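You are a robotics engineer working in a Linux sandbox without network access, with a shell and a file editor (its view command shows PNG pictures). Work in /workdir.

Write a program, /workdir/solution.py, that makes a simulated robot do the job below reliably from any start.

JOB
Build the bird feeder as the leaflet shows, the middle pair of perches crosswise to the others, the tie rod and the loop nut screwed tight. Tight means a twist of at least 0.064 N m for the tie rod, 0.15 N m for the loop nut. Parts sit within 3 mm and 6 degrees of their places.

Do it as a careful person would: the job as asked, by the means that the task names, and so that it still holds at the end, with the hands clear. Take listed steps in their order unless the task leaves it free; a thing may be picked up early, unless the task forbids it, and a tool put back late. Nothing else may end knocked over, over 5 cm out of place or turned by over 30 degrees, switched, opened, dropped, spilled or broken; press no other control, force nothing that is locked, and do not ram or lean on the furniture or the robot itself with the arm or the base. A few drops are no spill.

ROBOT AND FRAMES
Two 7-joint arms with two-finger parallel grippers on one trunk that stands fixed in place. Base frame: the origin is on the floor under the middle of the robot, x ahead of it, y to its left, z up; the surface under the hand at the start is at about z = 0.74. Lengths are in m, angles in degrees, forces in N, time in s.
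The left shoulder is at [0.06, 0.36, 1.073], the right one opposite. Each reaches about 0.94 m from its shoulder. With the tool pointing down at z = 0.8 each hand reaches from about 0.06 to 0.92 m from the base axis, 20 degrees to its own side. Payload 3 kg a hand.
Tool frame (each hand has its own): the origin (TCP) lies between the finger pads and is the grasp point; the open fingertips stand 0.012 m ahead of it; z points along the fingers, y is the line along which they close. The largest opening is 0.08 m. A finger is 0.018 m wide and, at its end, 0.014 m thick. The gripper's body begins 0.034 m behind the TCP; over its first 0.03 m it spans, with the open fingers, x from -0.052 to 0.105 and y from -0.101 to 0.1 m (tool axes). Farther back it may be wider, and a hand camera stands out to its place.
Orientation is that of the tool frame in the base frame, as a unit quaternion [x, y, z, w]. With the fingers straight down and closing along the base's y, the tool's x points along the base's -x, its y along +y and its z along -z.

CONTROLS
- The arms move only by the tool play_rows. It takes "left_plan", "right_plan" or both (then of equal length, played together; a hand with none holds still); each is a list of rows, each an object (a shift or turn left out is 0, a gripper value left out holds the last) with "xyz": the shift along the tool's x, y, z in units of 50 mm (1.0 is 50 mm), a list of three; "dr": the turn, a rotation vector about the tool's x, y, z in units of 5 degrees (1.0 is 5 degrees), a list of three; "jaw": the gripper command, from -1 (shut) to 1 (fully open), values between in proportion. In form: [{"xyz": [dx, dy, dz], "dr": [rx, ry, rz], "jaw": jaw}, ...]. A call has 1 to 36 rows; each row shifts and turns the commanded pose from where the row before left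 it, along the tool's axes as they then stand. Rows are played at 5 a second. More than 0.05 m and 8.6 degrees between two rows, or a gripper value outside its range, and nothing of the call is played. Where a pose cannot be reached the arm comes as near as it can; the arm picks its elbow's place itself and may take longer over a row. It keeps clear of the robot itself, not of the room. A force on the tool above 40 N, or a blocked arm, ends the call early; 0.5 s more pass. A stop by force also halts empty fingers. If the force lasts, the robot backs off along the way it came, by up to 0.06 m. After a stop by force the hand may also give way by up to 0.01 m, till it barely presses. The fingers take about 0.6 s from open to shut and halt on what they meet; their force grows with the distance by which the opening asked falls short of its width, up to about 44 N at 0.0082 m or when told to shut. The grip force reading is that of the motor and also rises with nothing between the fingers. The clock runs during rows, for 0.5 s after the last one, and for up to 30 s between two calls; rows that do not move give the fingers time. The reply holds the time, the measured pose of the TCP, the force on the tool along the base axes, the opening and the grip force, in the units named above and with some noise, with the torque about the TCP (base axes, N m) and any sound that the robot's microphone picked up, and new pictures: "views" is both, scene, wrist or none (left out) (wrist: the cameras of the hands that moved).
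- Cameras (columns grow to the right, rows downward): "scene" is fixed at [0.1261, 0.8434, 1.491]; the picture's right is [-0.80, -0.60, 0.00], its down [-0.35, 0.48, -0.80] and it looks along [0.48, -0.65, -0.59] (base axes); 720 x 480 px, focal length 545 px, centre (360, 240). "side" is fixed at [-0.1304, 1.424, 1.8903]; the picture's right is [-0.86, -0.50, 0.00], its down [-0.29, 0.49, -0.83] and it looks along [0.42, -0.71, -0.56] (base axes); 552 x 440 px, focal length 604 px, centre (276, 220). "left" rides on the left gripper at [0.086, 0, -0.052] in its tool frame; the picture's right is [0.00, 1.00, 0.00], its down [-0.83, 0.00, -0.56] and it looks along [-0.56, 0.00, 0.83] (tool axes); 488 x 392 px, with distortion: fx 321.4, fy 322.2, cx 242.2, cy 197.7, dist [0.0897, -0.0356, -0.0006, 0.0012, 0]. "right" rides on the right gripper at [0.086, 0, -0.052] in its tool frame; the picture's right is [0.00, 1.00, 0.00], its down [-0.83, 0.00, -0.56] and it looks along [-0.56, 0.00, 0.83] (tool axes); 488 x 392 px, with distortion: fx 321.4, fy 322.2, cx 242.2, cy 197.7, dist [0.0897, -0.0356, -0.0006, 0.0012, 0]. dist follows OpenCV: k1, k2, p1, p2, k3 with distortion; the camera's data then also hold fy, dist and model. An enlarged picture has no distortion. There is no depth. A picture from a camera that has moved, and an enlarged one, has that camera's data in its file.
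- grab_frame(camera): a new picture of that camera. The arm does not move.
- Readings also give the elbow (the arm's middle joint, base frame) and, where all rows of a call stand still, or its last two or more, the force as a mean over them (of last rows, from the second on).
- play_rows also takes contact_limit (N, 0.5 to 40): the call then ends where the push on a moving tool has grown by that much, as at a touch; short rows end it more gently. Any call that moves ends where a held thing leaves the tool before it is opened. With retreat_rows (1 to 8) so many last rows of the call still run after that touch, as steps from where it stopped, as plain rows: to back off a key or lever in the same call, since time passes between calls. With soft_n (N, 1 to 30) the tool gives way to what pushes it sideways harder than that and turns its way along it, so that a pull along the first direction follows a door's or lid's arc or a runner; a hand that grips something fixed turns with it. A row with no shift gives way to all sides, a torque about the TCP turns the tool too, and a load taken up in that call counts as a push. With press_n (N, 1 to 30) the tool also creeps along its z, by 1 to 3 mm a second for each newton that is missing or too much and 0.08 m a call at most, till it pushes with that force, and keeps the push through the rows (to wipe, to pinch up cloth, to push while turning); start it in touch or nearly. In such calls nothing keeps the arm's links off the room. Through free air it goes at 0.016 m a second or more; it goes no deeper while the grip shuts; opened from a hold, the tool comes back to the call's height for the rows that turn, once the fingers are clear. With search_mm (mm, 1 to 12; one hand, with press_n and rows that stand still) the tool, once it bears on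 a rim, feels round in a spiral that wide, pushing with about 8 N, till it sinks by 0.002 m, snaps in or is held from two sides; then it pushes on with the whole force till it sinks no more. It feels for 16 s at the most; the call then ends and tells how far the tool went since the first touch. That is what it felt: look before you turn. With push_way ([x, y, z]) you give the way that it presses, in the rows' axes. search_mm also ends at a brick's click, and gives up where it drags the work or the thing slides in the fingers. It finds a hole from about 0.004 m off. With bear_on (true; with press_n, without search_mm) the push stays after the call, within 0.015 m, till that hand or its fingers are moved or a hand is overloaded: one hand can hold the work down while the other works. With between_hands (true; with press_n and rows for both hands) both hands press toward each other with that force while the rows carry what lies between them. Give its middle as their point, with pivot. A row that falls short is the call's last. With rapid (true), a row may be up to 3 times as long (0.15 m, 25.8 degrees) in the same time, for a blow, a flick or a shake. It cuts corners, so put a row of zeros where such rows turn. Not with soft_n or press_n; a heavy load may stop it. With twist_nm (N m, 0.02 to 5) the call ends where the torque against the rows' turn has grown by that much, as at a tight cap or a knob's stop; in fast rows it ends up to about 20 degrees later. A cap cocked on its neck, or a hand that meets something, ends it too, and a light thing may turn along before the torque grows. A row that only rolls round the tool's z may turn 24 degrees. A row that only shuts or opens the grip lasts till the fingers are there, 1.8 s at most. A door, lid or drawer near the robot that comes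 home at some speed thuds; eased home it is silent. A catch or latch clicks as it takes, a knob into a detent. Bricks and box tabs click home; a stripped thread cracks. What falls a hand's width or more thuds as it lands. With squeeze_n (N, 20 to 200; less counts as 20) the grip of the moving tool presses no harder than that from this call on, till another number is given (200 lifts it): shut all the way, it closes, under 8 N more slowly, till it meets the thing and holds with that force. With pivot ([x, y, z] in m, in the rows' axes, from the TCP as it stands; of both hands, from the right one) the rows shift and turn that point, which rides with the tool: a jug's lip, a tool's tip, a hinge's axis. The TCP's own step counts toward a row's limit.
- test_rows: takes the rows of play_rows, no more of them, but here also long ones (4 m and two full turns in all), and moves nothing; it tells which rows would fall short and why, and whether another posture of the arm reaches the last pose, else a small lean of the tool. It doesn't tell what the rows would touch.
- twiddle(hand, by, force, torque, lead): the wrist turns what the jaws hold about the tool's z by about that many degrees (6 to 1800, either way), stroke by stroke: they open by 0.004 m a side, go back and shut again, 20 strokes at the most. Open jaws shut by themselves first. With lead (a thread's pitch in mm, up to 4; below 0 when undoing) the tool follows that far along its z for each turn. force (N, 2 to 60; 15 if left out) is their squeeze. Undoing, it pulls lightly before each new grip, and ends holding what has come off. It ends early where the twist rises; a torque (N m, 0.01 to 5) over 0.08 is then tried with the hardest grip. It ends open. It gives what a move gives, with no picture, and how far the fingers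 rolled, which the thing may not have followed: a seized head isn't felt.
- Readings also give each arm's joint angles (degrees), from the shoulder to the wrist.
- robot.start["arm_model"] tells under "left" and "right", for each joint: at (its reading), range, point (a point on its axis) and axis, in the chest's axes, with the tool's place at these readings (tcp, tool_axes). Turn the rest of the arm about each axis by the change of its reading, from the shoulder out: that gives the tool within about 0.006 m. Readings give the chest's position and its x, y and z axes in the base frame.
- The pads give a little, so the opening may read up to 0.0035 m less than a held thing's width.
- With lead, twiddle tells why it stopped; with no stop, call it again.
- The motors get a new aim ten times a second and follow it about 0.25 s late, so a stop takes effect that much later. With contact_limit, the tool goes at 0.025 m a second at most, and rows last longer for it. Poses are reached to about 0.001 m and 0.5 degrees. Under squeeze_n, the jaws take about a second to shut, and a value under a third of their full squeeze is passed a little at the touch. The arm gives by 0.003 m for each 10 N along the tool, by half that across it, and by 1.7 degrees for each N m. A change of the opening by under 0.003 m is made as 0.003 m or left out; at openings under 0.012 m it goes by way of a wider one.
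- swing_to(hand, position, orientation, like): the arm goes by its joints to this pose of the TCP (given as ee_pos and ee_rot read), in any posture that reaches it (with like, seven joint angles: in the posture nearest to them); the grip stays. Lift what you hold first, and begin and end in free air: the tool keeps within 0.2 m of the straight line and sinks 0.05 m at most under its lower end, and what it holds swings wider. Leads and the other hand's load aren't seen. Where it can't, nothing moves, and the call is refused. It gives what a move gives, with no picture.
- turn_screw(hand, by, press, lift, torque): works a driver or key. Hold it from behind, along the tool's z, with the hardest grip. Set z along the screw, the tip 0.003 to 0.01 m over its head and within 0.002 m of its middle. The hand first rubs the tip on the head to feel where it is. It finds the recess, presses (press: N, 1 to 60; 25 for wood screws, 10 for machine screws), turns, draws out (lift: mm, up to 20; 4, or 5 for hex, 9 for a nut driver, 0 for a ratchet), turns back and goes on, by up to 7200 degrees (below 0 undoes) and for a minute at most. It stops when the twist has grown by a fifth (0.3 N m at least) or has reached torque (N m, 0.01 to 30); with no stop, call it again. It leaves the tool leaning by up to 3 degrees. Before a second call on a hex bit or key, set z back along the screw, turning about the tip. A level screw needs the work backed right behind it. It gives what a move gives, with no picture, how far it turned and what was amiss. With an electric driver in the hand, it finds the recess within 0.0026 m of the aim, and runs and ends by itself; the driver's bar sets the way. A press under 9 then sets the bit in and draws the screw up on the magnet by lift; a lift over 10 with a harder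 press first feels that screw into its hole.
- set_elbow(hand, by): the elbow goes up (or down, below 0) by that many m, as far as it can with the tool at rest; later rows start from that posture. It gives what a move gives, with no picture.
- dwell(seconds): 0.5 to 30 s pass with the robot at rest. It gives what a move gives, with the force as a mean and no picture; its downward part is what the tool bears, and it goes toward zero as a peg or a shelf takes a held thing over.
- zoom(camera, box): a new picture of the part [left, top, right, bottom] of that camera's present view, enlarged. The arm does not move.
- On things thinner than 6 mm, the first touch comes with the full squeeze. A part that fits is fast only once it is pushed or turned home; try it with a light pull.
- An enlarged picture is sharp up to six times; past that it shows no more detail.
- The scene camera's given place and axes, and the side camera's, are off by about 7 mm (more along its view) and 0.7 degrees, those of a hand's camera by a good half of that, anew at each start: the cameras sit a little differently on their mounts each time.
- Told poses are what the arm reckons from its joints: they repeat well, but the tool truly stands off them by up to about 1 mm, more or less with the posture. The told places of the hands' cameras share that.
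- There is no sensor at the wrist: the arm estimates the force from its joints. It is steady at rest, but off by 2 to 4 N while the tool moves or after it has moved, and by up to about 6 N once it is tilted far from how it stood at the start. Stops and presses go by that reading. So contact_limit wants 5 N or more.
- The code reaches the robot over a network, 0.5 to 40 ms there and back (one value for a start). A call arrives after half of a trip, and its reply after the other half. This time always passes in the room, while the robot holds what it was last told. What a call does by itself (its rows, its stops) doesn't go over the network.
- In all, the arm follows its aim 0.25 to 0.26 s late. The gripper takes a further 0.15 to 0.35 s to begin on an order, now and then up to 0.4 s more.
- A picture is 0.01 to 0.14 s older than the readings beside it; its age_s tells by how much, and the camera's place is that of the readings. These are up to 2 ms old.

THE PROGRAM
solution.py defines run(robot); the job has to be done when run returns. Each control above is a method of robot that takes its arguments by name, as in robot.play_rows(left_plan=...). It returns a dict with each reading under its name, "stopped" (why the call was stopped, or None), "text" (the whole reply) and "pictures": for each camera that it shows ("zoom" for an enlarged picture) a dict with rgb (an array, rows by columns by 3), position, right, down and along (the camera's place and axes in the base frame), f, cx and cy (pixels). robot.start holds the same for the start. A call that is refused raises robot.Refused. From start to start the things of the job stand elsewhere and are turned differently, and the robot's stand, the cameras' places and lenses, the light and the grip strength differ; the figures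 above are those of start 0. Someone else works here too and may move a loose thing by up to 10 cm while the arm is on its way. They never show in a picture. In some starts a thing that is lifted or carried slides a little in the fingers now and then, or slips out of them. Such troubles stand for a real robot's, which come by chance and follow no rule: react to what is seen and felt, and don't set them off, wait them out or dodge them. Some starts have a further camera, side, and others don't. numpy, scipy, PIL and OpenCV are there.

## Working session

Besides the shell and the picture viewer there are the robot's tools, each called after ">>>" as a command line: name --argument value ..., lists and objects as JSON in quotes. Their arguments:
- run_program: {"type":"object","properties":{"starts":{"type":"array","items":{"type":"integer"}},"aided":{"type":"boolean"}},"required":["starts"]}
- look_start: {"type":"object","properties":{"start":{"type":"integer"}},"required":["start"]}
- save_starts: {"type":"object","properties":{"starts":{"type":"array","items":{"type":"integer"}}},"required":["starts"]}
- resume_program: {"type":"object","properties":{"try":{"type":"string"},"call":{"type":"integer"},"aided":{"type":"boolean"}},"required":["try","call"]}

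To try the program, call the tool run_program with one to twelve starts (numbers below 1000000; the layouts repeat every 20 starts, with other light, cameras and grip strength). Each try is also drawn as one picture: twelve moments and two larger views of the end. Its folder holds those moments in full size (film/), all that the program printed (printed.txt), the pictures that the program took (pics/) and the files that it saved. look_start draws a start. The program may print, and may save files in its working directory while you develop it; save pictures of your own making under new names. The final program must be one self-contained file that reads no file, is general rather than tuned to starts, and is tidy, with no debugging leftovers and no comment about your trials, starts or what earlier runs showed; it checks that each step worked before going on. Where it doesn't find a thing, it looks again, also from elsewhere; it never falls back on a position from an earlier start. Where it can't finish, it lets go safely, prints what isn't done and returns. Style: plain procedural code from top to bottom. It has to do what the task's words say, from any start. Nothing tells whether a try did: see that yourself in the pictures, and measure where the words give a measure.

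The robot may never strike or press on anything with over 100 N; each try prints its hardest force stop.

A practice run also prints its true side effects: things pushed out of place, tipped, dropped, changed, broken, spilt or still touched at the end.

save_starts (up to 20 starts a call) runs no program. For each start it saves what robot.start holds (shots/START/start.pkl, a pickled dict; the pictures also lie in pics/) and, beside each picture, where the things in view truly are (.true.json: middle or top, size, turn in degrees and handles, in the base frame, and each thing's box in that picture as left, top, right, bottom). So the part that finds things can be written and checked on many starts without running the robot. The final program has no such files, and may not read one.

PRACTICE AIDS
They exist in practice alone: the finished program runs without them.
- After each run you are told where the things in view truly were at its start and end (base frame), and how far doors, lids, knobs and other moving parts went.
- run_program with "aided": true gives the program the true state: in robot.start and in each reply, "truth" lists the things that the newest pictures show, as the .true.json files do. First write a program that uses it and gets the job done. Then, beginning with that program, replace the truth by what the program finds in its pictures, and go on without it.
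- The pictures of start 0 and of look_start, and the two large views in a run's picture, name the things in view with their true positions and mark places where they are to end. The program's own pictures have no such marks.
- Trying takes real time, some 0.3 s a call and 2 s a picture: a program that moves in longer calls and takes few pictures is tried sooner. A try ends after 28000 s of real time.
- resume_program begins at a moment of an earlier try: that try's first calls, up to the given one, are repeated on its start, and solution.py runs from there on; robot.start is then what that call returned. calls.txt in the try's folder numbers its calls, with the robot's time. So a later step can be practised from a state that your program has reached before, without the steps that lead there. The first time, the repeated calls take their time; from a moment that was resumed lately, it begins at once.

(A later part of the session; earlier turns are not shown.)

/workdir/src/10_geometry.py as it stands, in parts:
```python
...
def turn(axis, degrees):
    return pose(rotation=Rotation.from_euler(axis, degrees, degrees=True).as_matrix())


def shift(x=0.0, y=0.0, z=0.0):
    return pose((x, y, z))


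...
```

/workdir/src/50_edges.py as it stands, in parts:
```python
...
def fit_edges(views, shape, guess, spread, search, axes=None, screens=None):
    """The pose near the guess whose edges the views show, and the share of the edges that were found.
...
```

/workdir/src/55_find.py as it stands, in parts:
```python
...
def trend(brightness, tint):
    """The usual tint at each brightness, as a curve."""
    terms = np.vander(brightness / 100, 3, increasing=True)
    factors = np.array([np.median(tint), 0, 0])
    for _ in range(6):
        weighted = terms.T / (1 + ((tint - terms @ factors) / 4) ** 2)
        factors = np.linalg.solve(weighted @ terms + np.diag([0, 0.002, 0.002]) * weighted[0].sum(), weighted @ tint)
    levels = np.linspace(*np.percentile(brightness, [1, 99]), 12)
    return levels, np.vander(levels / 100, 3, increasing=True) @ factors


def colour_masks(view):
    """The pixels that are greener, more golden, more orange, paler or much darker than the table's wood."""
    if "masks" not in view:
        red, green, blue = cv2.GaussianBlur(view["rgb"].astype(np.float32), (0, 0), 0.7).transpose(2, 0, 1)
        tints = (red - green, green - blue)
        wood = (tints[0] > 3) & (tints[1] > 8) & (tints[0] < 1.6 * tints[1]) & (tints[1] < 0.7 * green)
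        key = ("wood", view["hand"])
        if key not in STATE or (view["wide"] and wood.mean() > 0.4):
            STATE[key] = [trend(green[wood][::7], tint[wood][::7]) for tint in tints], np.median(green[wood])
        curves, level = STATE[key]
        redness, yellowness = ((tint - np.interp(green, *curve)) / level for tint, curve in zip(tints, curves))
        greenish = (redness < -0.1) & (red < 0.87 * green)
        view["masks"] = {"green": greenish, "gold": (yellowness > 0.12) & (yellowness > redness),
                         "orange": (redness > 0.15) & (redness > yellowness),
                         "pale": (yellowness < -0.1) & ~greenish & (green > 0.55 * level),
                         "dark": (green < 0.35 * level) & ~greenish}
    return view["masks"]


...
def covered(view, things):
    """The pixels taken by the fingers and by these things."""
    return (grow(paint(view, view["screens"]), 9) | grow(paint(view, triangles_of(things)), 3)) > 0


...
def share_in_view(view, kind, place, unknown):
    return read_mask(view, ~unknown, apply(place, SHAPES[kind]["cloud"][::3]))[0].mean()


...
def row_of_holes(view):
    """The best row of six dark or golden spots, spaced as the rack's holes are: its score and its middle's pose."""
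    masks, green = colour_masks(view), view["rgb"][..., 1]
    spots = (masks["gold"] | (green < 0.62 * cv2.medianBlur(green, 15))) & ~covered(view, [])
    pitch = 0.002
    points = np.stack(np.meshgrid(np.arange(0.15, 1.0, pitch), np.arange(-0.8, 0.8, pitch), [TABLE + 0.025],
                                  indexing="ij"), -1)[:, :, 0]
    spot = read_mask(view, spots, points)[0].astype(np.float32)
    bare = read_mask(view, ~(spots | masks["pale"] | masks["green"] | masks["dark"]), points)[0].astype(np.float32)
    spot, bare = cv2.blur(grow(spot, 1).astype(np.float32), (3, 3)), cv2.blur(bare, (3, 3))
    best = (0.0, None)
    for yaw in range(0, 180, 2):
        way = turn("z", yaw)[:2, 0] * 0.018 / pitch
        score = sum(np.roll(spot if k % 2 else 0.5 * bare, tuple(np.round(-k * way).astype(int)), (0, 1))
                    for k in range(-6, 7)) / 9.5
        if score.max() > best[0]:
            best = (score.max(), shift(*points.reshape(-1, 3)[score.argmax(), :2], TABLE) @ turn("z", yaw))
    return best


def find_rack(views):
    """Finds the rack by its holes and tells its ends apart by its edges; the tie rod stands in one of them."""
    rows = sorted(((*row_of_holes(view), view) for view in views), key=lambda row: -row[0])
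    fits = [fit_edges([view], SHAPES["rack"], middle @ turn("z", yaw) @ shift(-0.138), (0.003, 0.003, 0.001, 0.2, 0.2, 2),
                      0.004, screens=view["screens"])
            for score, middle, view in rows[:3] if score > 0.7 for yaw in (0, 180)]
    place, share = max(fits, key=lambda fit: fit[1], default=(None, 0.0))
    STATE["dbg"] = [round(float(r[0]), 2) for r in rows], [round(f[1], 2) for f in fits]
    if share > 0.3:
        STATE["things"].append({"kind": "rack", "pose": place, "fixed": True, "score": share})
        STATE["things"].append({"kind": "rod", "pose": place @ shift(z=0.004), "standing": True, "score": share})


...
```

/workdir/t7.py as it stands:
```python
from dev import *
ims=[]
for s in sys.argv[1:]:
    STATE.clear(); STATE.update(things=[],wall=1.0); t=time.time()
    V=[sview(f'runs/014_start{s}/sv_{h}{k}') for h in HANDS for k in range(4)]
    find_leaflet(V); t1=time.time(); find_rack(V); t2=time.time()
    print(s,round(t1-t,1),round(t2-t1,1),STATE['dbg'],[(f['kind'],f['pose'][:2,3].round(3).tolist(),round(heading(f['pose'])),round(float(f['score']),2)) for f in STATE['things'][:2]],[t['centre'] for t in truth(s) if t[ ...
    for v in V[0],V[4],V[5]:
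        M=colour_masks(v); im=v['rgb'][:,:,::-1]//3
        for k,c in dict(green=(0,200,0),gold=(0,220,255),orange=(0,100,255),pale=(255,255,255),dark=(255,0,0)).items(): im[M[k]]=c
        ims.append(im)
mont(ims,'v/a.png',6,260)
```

View /workdir/v/a.png

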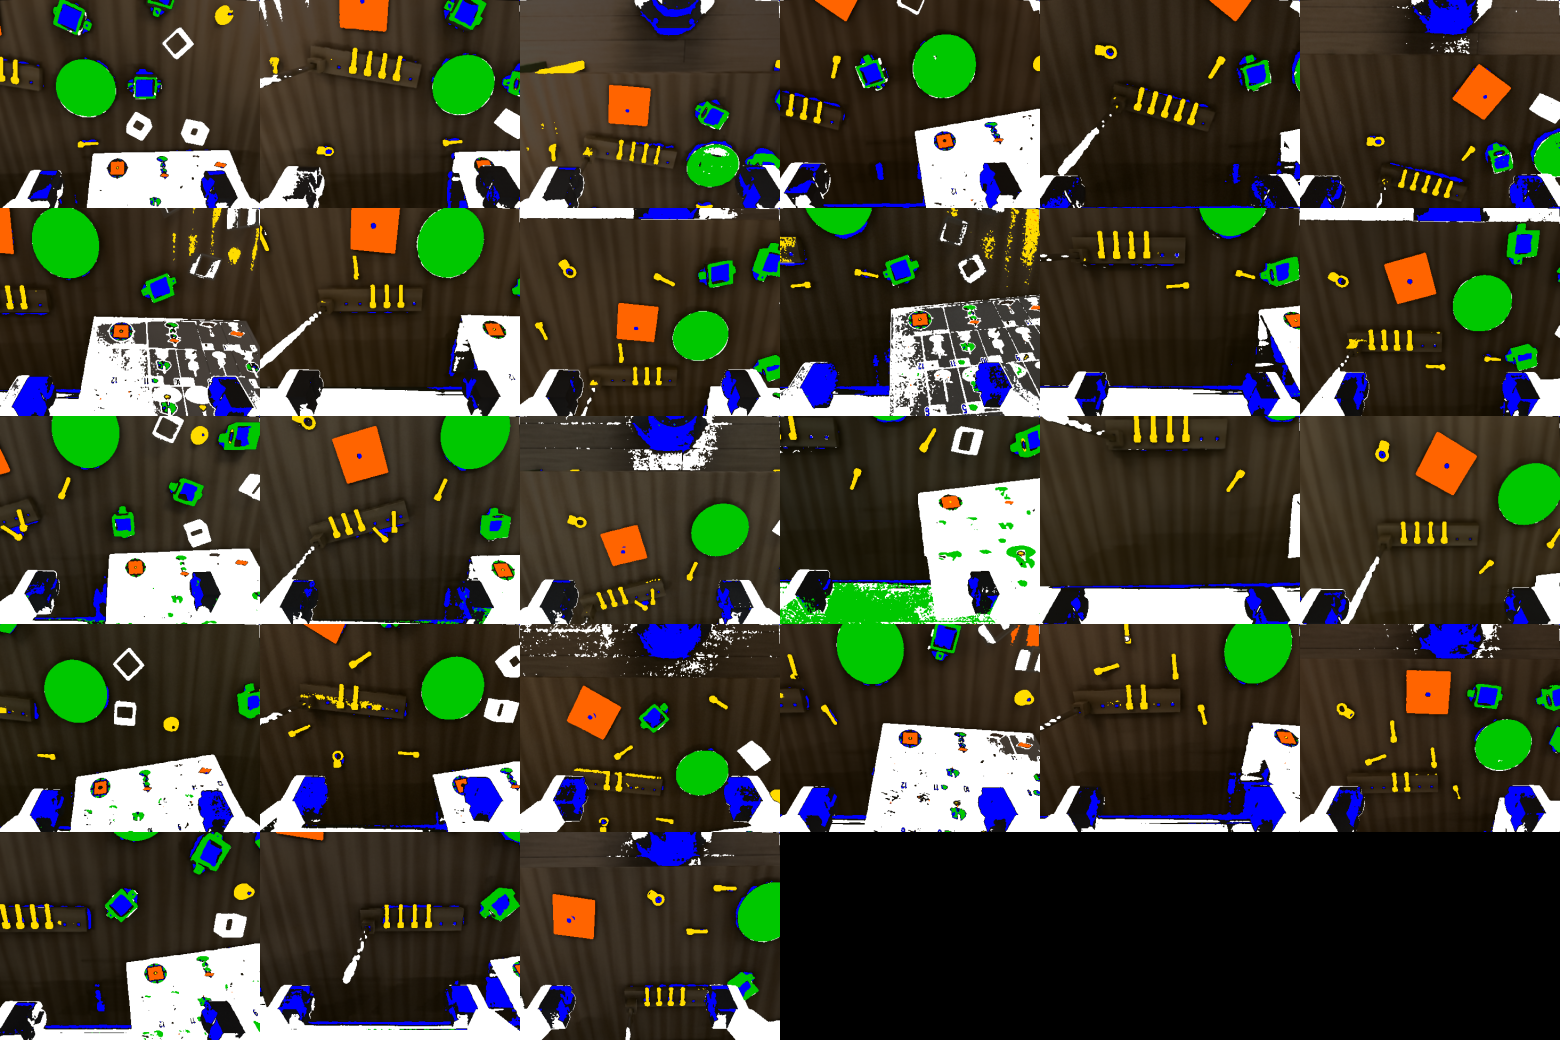

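```bash
cd /workdir && python3 - <<'E'
s=open('src/55_find.py').read()
a=s.index('        red, green, blue'); b=s.index('    return view["masks"]')
s=s[:a]+'''        red, green, blue = cv2.GaussianBlur(view["rgb"].astype(np.float32), (0, 0), 0.7).transpose(2, 0, 1)
        tints = ((red - green) / (green + 20), (green - blue) / (green + 20))
        wood = (tints[0] > 0.02) & (tints[1] > 0.12) & (tints[0] < 1.6 * tints[1]) & (tints[1] < 0.6)
        key = ("wood", view["hand"])
        if key not in STATE or wood.mean() > 0.45:
            wood &= np.abs(tints[1] / np.percentile(tints[1][wood], 60) - 1) < 0.33
            STATE[key] = [trend(green[wood][::7], tint[wood][::7]) for tint in tints], np.median(green[wood])
        curves, level = STATE[key]
        redness, yellowness = (tint - np.interp(green, *curve) for tint, curve in zip(tints, curves))
        greenish = (redness < -0.15) & (red < 0.87 * green)
        view["masks"] = {"green": greenish, "gold": (yellowness > 0.15) & (yellowness > redness) & ~greenish,
                         "orange": (redness > 0.2) & (redness > yellowness),
                         "pale": (yellowness < -0.09) & ~greenish & (green > 0.55 * level),
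                         "dark": (green < 0.35 * level) & ~greenish}
'''+s[b:]
s=s.replace("/ 4) ** 2)\n        factors","/ 0.025) ** 2)\n        factors")
a=s.index('    fits = [fit_edges([view], SHAPES["rack"]'); b=s.index('    place, share = max(fits')
s=s[:a]+'''    fits = []
    for _, middle, view in rows[:3]:
        for yaw in (-4, 0, 4, 176, 180, 184):
            place = middle @ turn("z", yaw) @ shift(-0.138)
            for search in (0.045, 0.004):
                place, share = fit_edges([view], SHAPES["rack"], place, (search, search, 0.001, 0.2, 0.2, 3), search,
                                         screens=view["screens"])
            fits.append((place, share * share_in_view(view, "rack", place, covered(view, [])) ** 0.5))
'''+s[b:]
s=s.replace("best = (0.0, None)","best = (-1.0, None)").replace(", default=(None, 0.0))",")").replace("if share > 0.3:","if share > 0.42:")
s=s.replace("[round(f[1], 2) for f in fits]","sorted(round(float(f[1]), 2) for f in fits)[::-2]")
open('src/55_find.py','w').write(s)
E
python3 t7.py 2 6 8 9 10 11 15 18 19
```

```text
2 1.1 2.6 ([1.0, 1.0, 0.94, 0.89, 0.8, 0.79, 0.78, 0.68], [0.7, 0.7, 0.58, 0.48, 0.44, 0.32, 0.32, 0.24, 0.23]) [('leaflet', [0.857, 0.264], 1, 0.73), ('rack', [0.601, -0.311], 80, 0.7)] [[0.603, -0.316, 0.888]]
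6 1.1 2.6 ([1.0, 1.0, 0.84, 0.79, 0.7, 0.66, 0.66, 0.65], [0.35, 0.28, 0.26, 0.26, 0.25, 0.24, 0.22, 0.21, 0.18]) [('leaflet', [0.754, 0.384], 11, 0.85)] [[0.695, -0.264, 0.888]]
8 1.2 2.7 ([1.0, 1.0, 0.91, 0.77, 0.74, 0.73, 0.73, 0.6], [0.65, 0.58, 0.51, 0.42, 0.42, 0.42, 0.41, 0.37, 0.3]) [('leaflet', [0.728, 0.274], -1, 0.82), ('rack', [0.684, -0.299], 90, 0.65)] [[0.685, -0.303, 0.888]]
9 1.2 2.8 ([1.0, 1.0, 1.0, 0.95, 0.75, 0.7, 0.64, 0.6], [0.33, 0.3, 0.29, 0.25, 0.24, 0.23, 0.22, 0.21, 0.18]) [('leaflet', [0.683, 0.319], 6, 0.82)] [[0.56, -0.352, 0.888]]
10 1.2 2.8 ([0.98, 0.96, 0.94, 0.74, 0.73, 0.71, 0.7, 0.67], [0.62, 0.47, 0.45, 0.45, 0.4, 0.38, 0.32, 0.3, 0.24]) [('leaflet', [0.813, 0.312], 2, 0.78), ('rack', [0.758, -0.328], 106, 0.62)] [[0.758, -0.325, 0.888]]
11 1.2 2.7 ([1.0, 1.0, 0.89, 0.82, 0.78, 0.74, 0.65, 0.64], [0.51, 0.46, 0.36, 0.35, 0.33, 0.32, 0.26, 0.24, 0.17]) [('leaflet', [0.61, 0.392], 8, 0.85), ('rack', [0.504, -0.26], 90, 0.51)] [[0.51, -0.252, 0.888]]
15 1.2 2.7 ([1.0, 1.0, 0.95, 0.88, 0.77, 0.74, 0.74, 0.64], [0.66, 0.61, 0.6, 0.59, 0.47, 0.46, 0.46, 0.41, 0.28]) [('leaflet', [0.835, 0.205], 11, 0.82), ('rack', [0.633, -0.348], 83, 0.66)] [[0.638, -0.349, 0.888]]
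18 1.2 2.8 ([1.0, 1.0, 0.99, 0.9, 0.75, 0.72, 0.71, 0.63], [0.71, 0.69, 0.67, 0.64, 0.52, 0.47, 0.47, 0.45, 0.43]) [('leaflet', [0.711, 0.299], -4, 0.81), ('rack', [0.649, -0.357], 91, 0.71)] [[0.647, -0.361, 0.888]]
19 1.2 2.8 ([1.0, 1.0, 1.0, 0.83, 0.81, 0.77, 0.76, 0.74], [0.57, 0.56, 0.33, 0.31, 0.29, 0.29, 0.28, 0.25, 0.21]) [('leaflet', [0.756, 0.359], 9, 0.81), ('rack', [0.674, -0.201], 90, 0.57)] [[0.676, -0.191, 0.888]]
```

View /workdir/v/a.png

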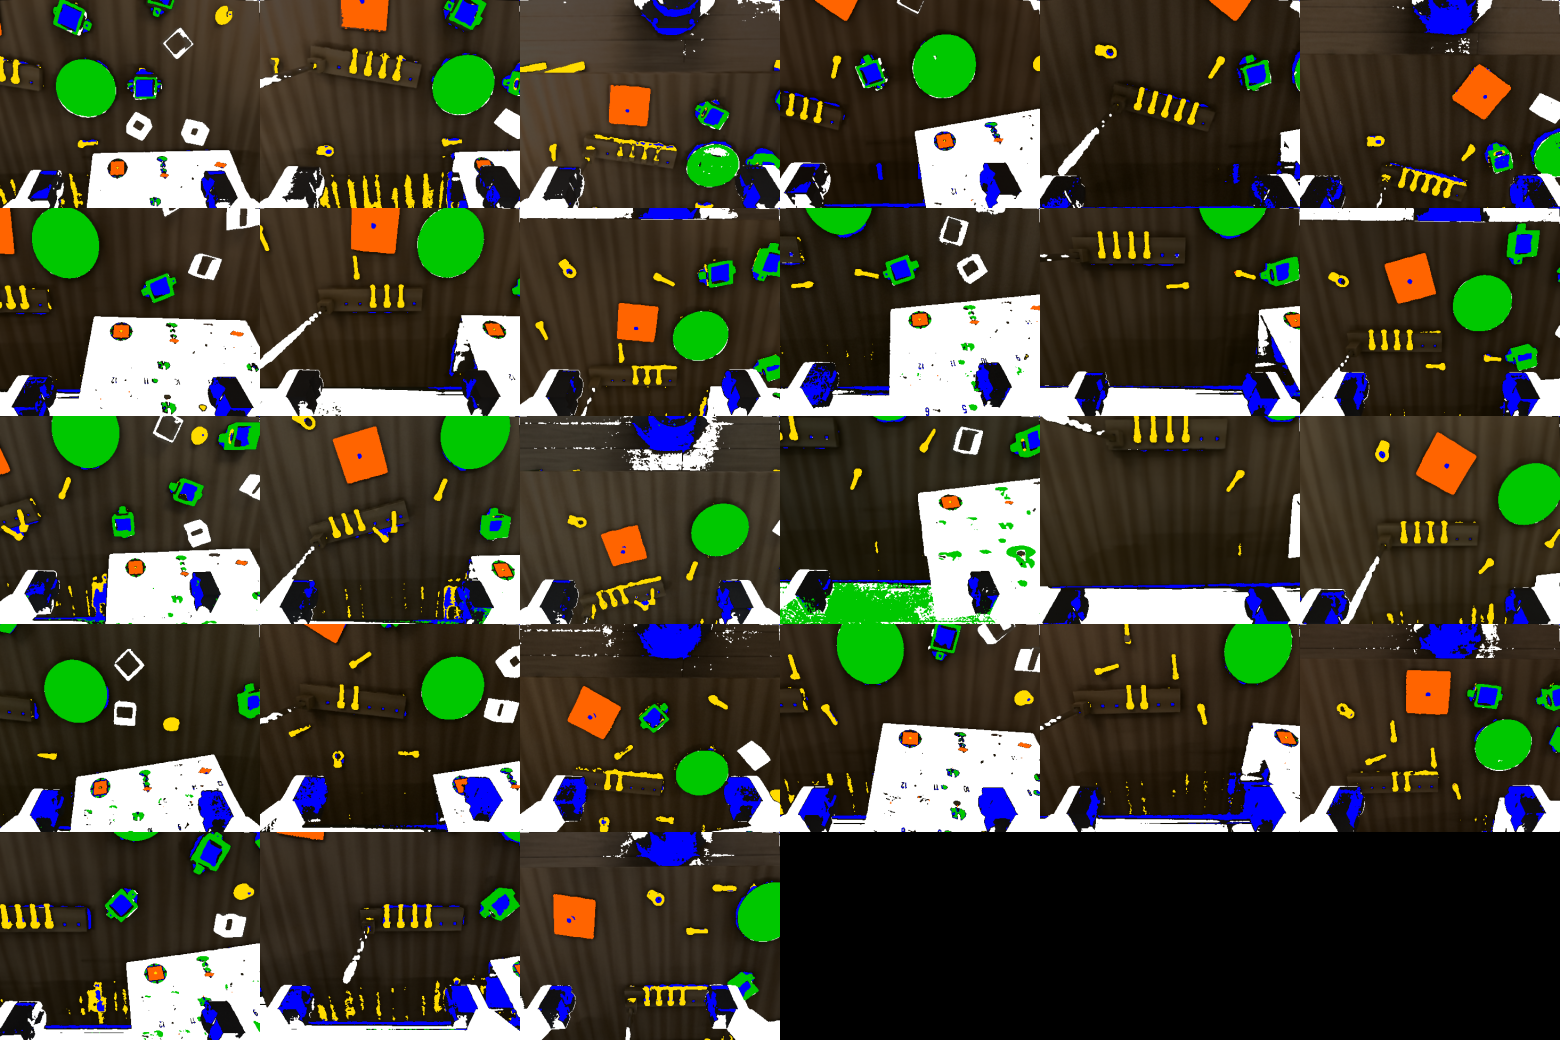

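```bash
cd /workdir && python3 - <<'E'
s=open('src/55_find.py').read()
a=s.index('        red, green, blue'); b=s.index('    return view["masks"]')
s=s[:a]+'''        red, green, blue = cv2.GaussianBlur(view["rgb"].astype(np.float32), (0, 0), 0.7).transpose(2, 0, 1)
        tints, richness = (red - green, green - blue), (green - blue) / (green + 20)
        wood = (tints[0] > 3) & (tints[0] < 1.6 * tints[1]) & (richness > 0.12) & (richness < 0.6)
        key = ("wood", view["hand"])
        if key not in STATE or wood.mean() > 0.45:
            wood &= np.abs(richness / np.percentile(richness[wood], 60) - 1) < 0.35
            STATE[key] = [trend(green[wood][::7], tint[wood][::7]) for tint in tints], np.median(green[wood])
        curves, level = STATE[key]
        redness, yellowness = ((tint - np.interp(green, *curve)) / level for tint, curve in zip(tints, curves))
        greenish = (redness < -0.1) & (red < 0.87 * green)
        view["masks"] = {"green": greenish, "gold": (yellowness > 0.15) & (yellowness > redness) & ~greenish,
                         "orange": (redness > 0.15) & (redness > yellowness),
                         "pale": (yellowness < -0.09) & ~greenish & (green > 0.55 * level),
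                         "dark": (green < 0.35 * level) & ~greenish}
'''+s[b:]
s=s.replace("/ 0.025) ** 2)\n        factors","/ 4) ** 2)\n        factors")
s=s.replace("for yaw in (-4, 0, 4, 176, 180, 184):","for yaw in (*range(-12, 13, 3), *range(168, 193, 3)):").replace("[::-2]","[::-5]")
open('src/55_find.py','w').write(s)
E
python3 t7.py 2 6 8 9 10 11 15 18 19
```

```text
2 1.2 5.1 ([1.0, 1.0, 0.9, 0.89, 0.81, 0.79, 0.74, 0.67], [0.7, 0.58, 0.46, 0.34, 0.32, 0.3, 0.27, 0.24, 0.23, 0.22, 0.21]) [('leaflet', [0.857, 0.264], 1, 0.73), ('rack', [0.601, -0.311], 80, 0.7)] [[0.603, -0.316, 0.888]]
6 1.3 5.0 ([1.0, 1.0, 0.84, 0.79, 0.66, 0.65, 0.64, 0.61], [0.57, 0.4, 0.33, 0.3, 0.29, 0.27, 0.25, 0.23, 0.21, 0.19, 0.16]) [('leaflet', [0.754, 0.384], 11, 0.85), ('rack', [0.708, -0.264], 74, 0.57)] [[0.695, -0.264, 0.888]]
8 1.2 5.1 ([1.0, 1.0, 0.89, 0.73, 0.72, 0.68, 0.65, 0.6], [0.65, 0.58, 0.43, 0.42, 0.41, 0.4, 0.34, 0.3, 0.24, 0.23, 0.21]) [('leaflet', [0.728, 0.274], -1, 0.82), ('rack', [0.684, -0.299], 90, 0.65)] [[0.685, -0.303, 0.888]]
9 1.2 5.3 ([1.0, 1.0, 1.0, 0.95, 0.73, 0.7, 0.6, 0.59], [0.74, 0.53, 0.47, 0.3, 0.3, 0.25, 0.23, 0.21, 0.2, 0.19, 0.17]) [('leaflet', [0.683, 0.319], 6, 0.82), ('rack', [0.561, -0.348], 90, 0.74)] [[0.56, -0.352, 0.888]]
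10 1.2 5.1 ([0.98, 0.96, 0.94, 0.77, 0.68, 0.68, 0.66, 0.62], [0.63, 0.62, 0.61, 0.45, 0.41, 0.37, 0.32, 0.3, 0.28, 0.25, 0.23]) [('leaflet', [0.813, 0.312], 2, 0.78), ('rack', [0.758, -0.328], 106, 0.63)] [[0.758, -0.325, 0.888]]
11 1.2 5.0 ([1.0, 1.0, 0.89, 0.78, 0.78, 0.74, 0.65, 0.64], [0.63, 0.51, 0.43, 0.41, 0.35, 0.32, 0.25, 0.23, 0.19, 0.18, 0.15]) [('leaflet', [0.61, 0.392], 8, 0.85), ('rack', [0.513, -0.254], 91, 0.63)] [[0.51, -0.252, 0.888]]
15 1.2 4.9 ([1.0, 0.98, 0.95, 0.86, 0.75, 0.65, 0.63, 0.63], [0.66, 0.6, 0.47, 0.41, 0.37, 0.33, 0.29, 0.28, 0.27, 0.25, 0.23]) [('leaflet', [0.835, 0.205], 11, 0.82), ('rack', [0.633, -0.348], 83, 0.66)] [[0.638, -0.349, 0.888]]
18 1.2 4.8 ([1.0, 1.0, 0.99, 0.88, 0.72, 0.65, 0.61, 0.58], [0.71, 0.69, 0.54, 0.47, 0.45, 0.35, 0.33, 0.3, 0.28, 0.26, 0.23]) [('leaflet', [0.711, 0.299], -4, 0.81), ('rack', [0.649, -0.357], 92, 0.71)] [[0.647, -0.361, 0.888]]
19 1.2 5.0 ([1.0, 1.0, 1.0, 0.77, 0.76, 0.75, 0.74, 0.74], [0.57, 0.44, 0.38, 0.32, 0.31, 0.29, 0.26, 0.24, 0.22, 0.2, 0.18]) [('leaflet', [0.756, 0.359], 9, 0.81), ('rack', [0.674, -0.201], 90, 0.57)] [[0.676, -0.191, 0.888]]
```

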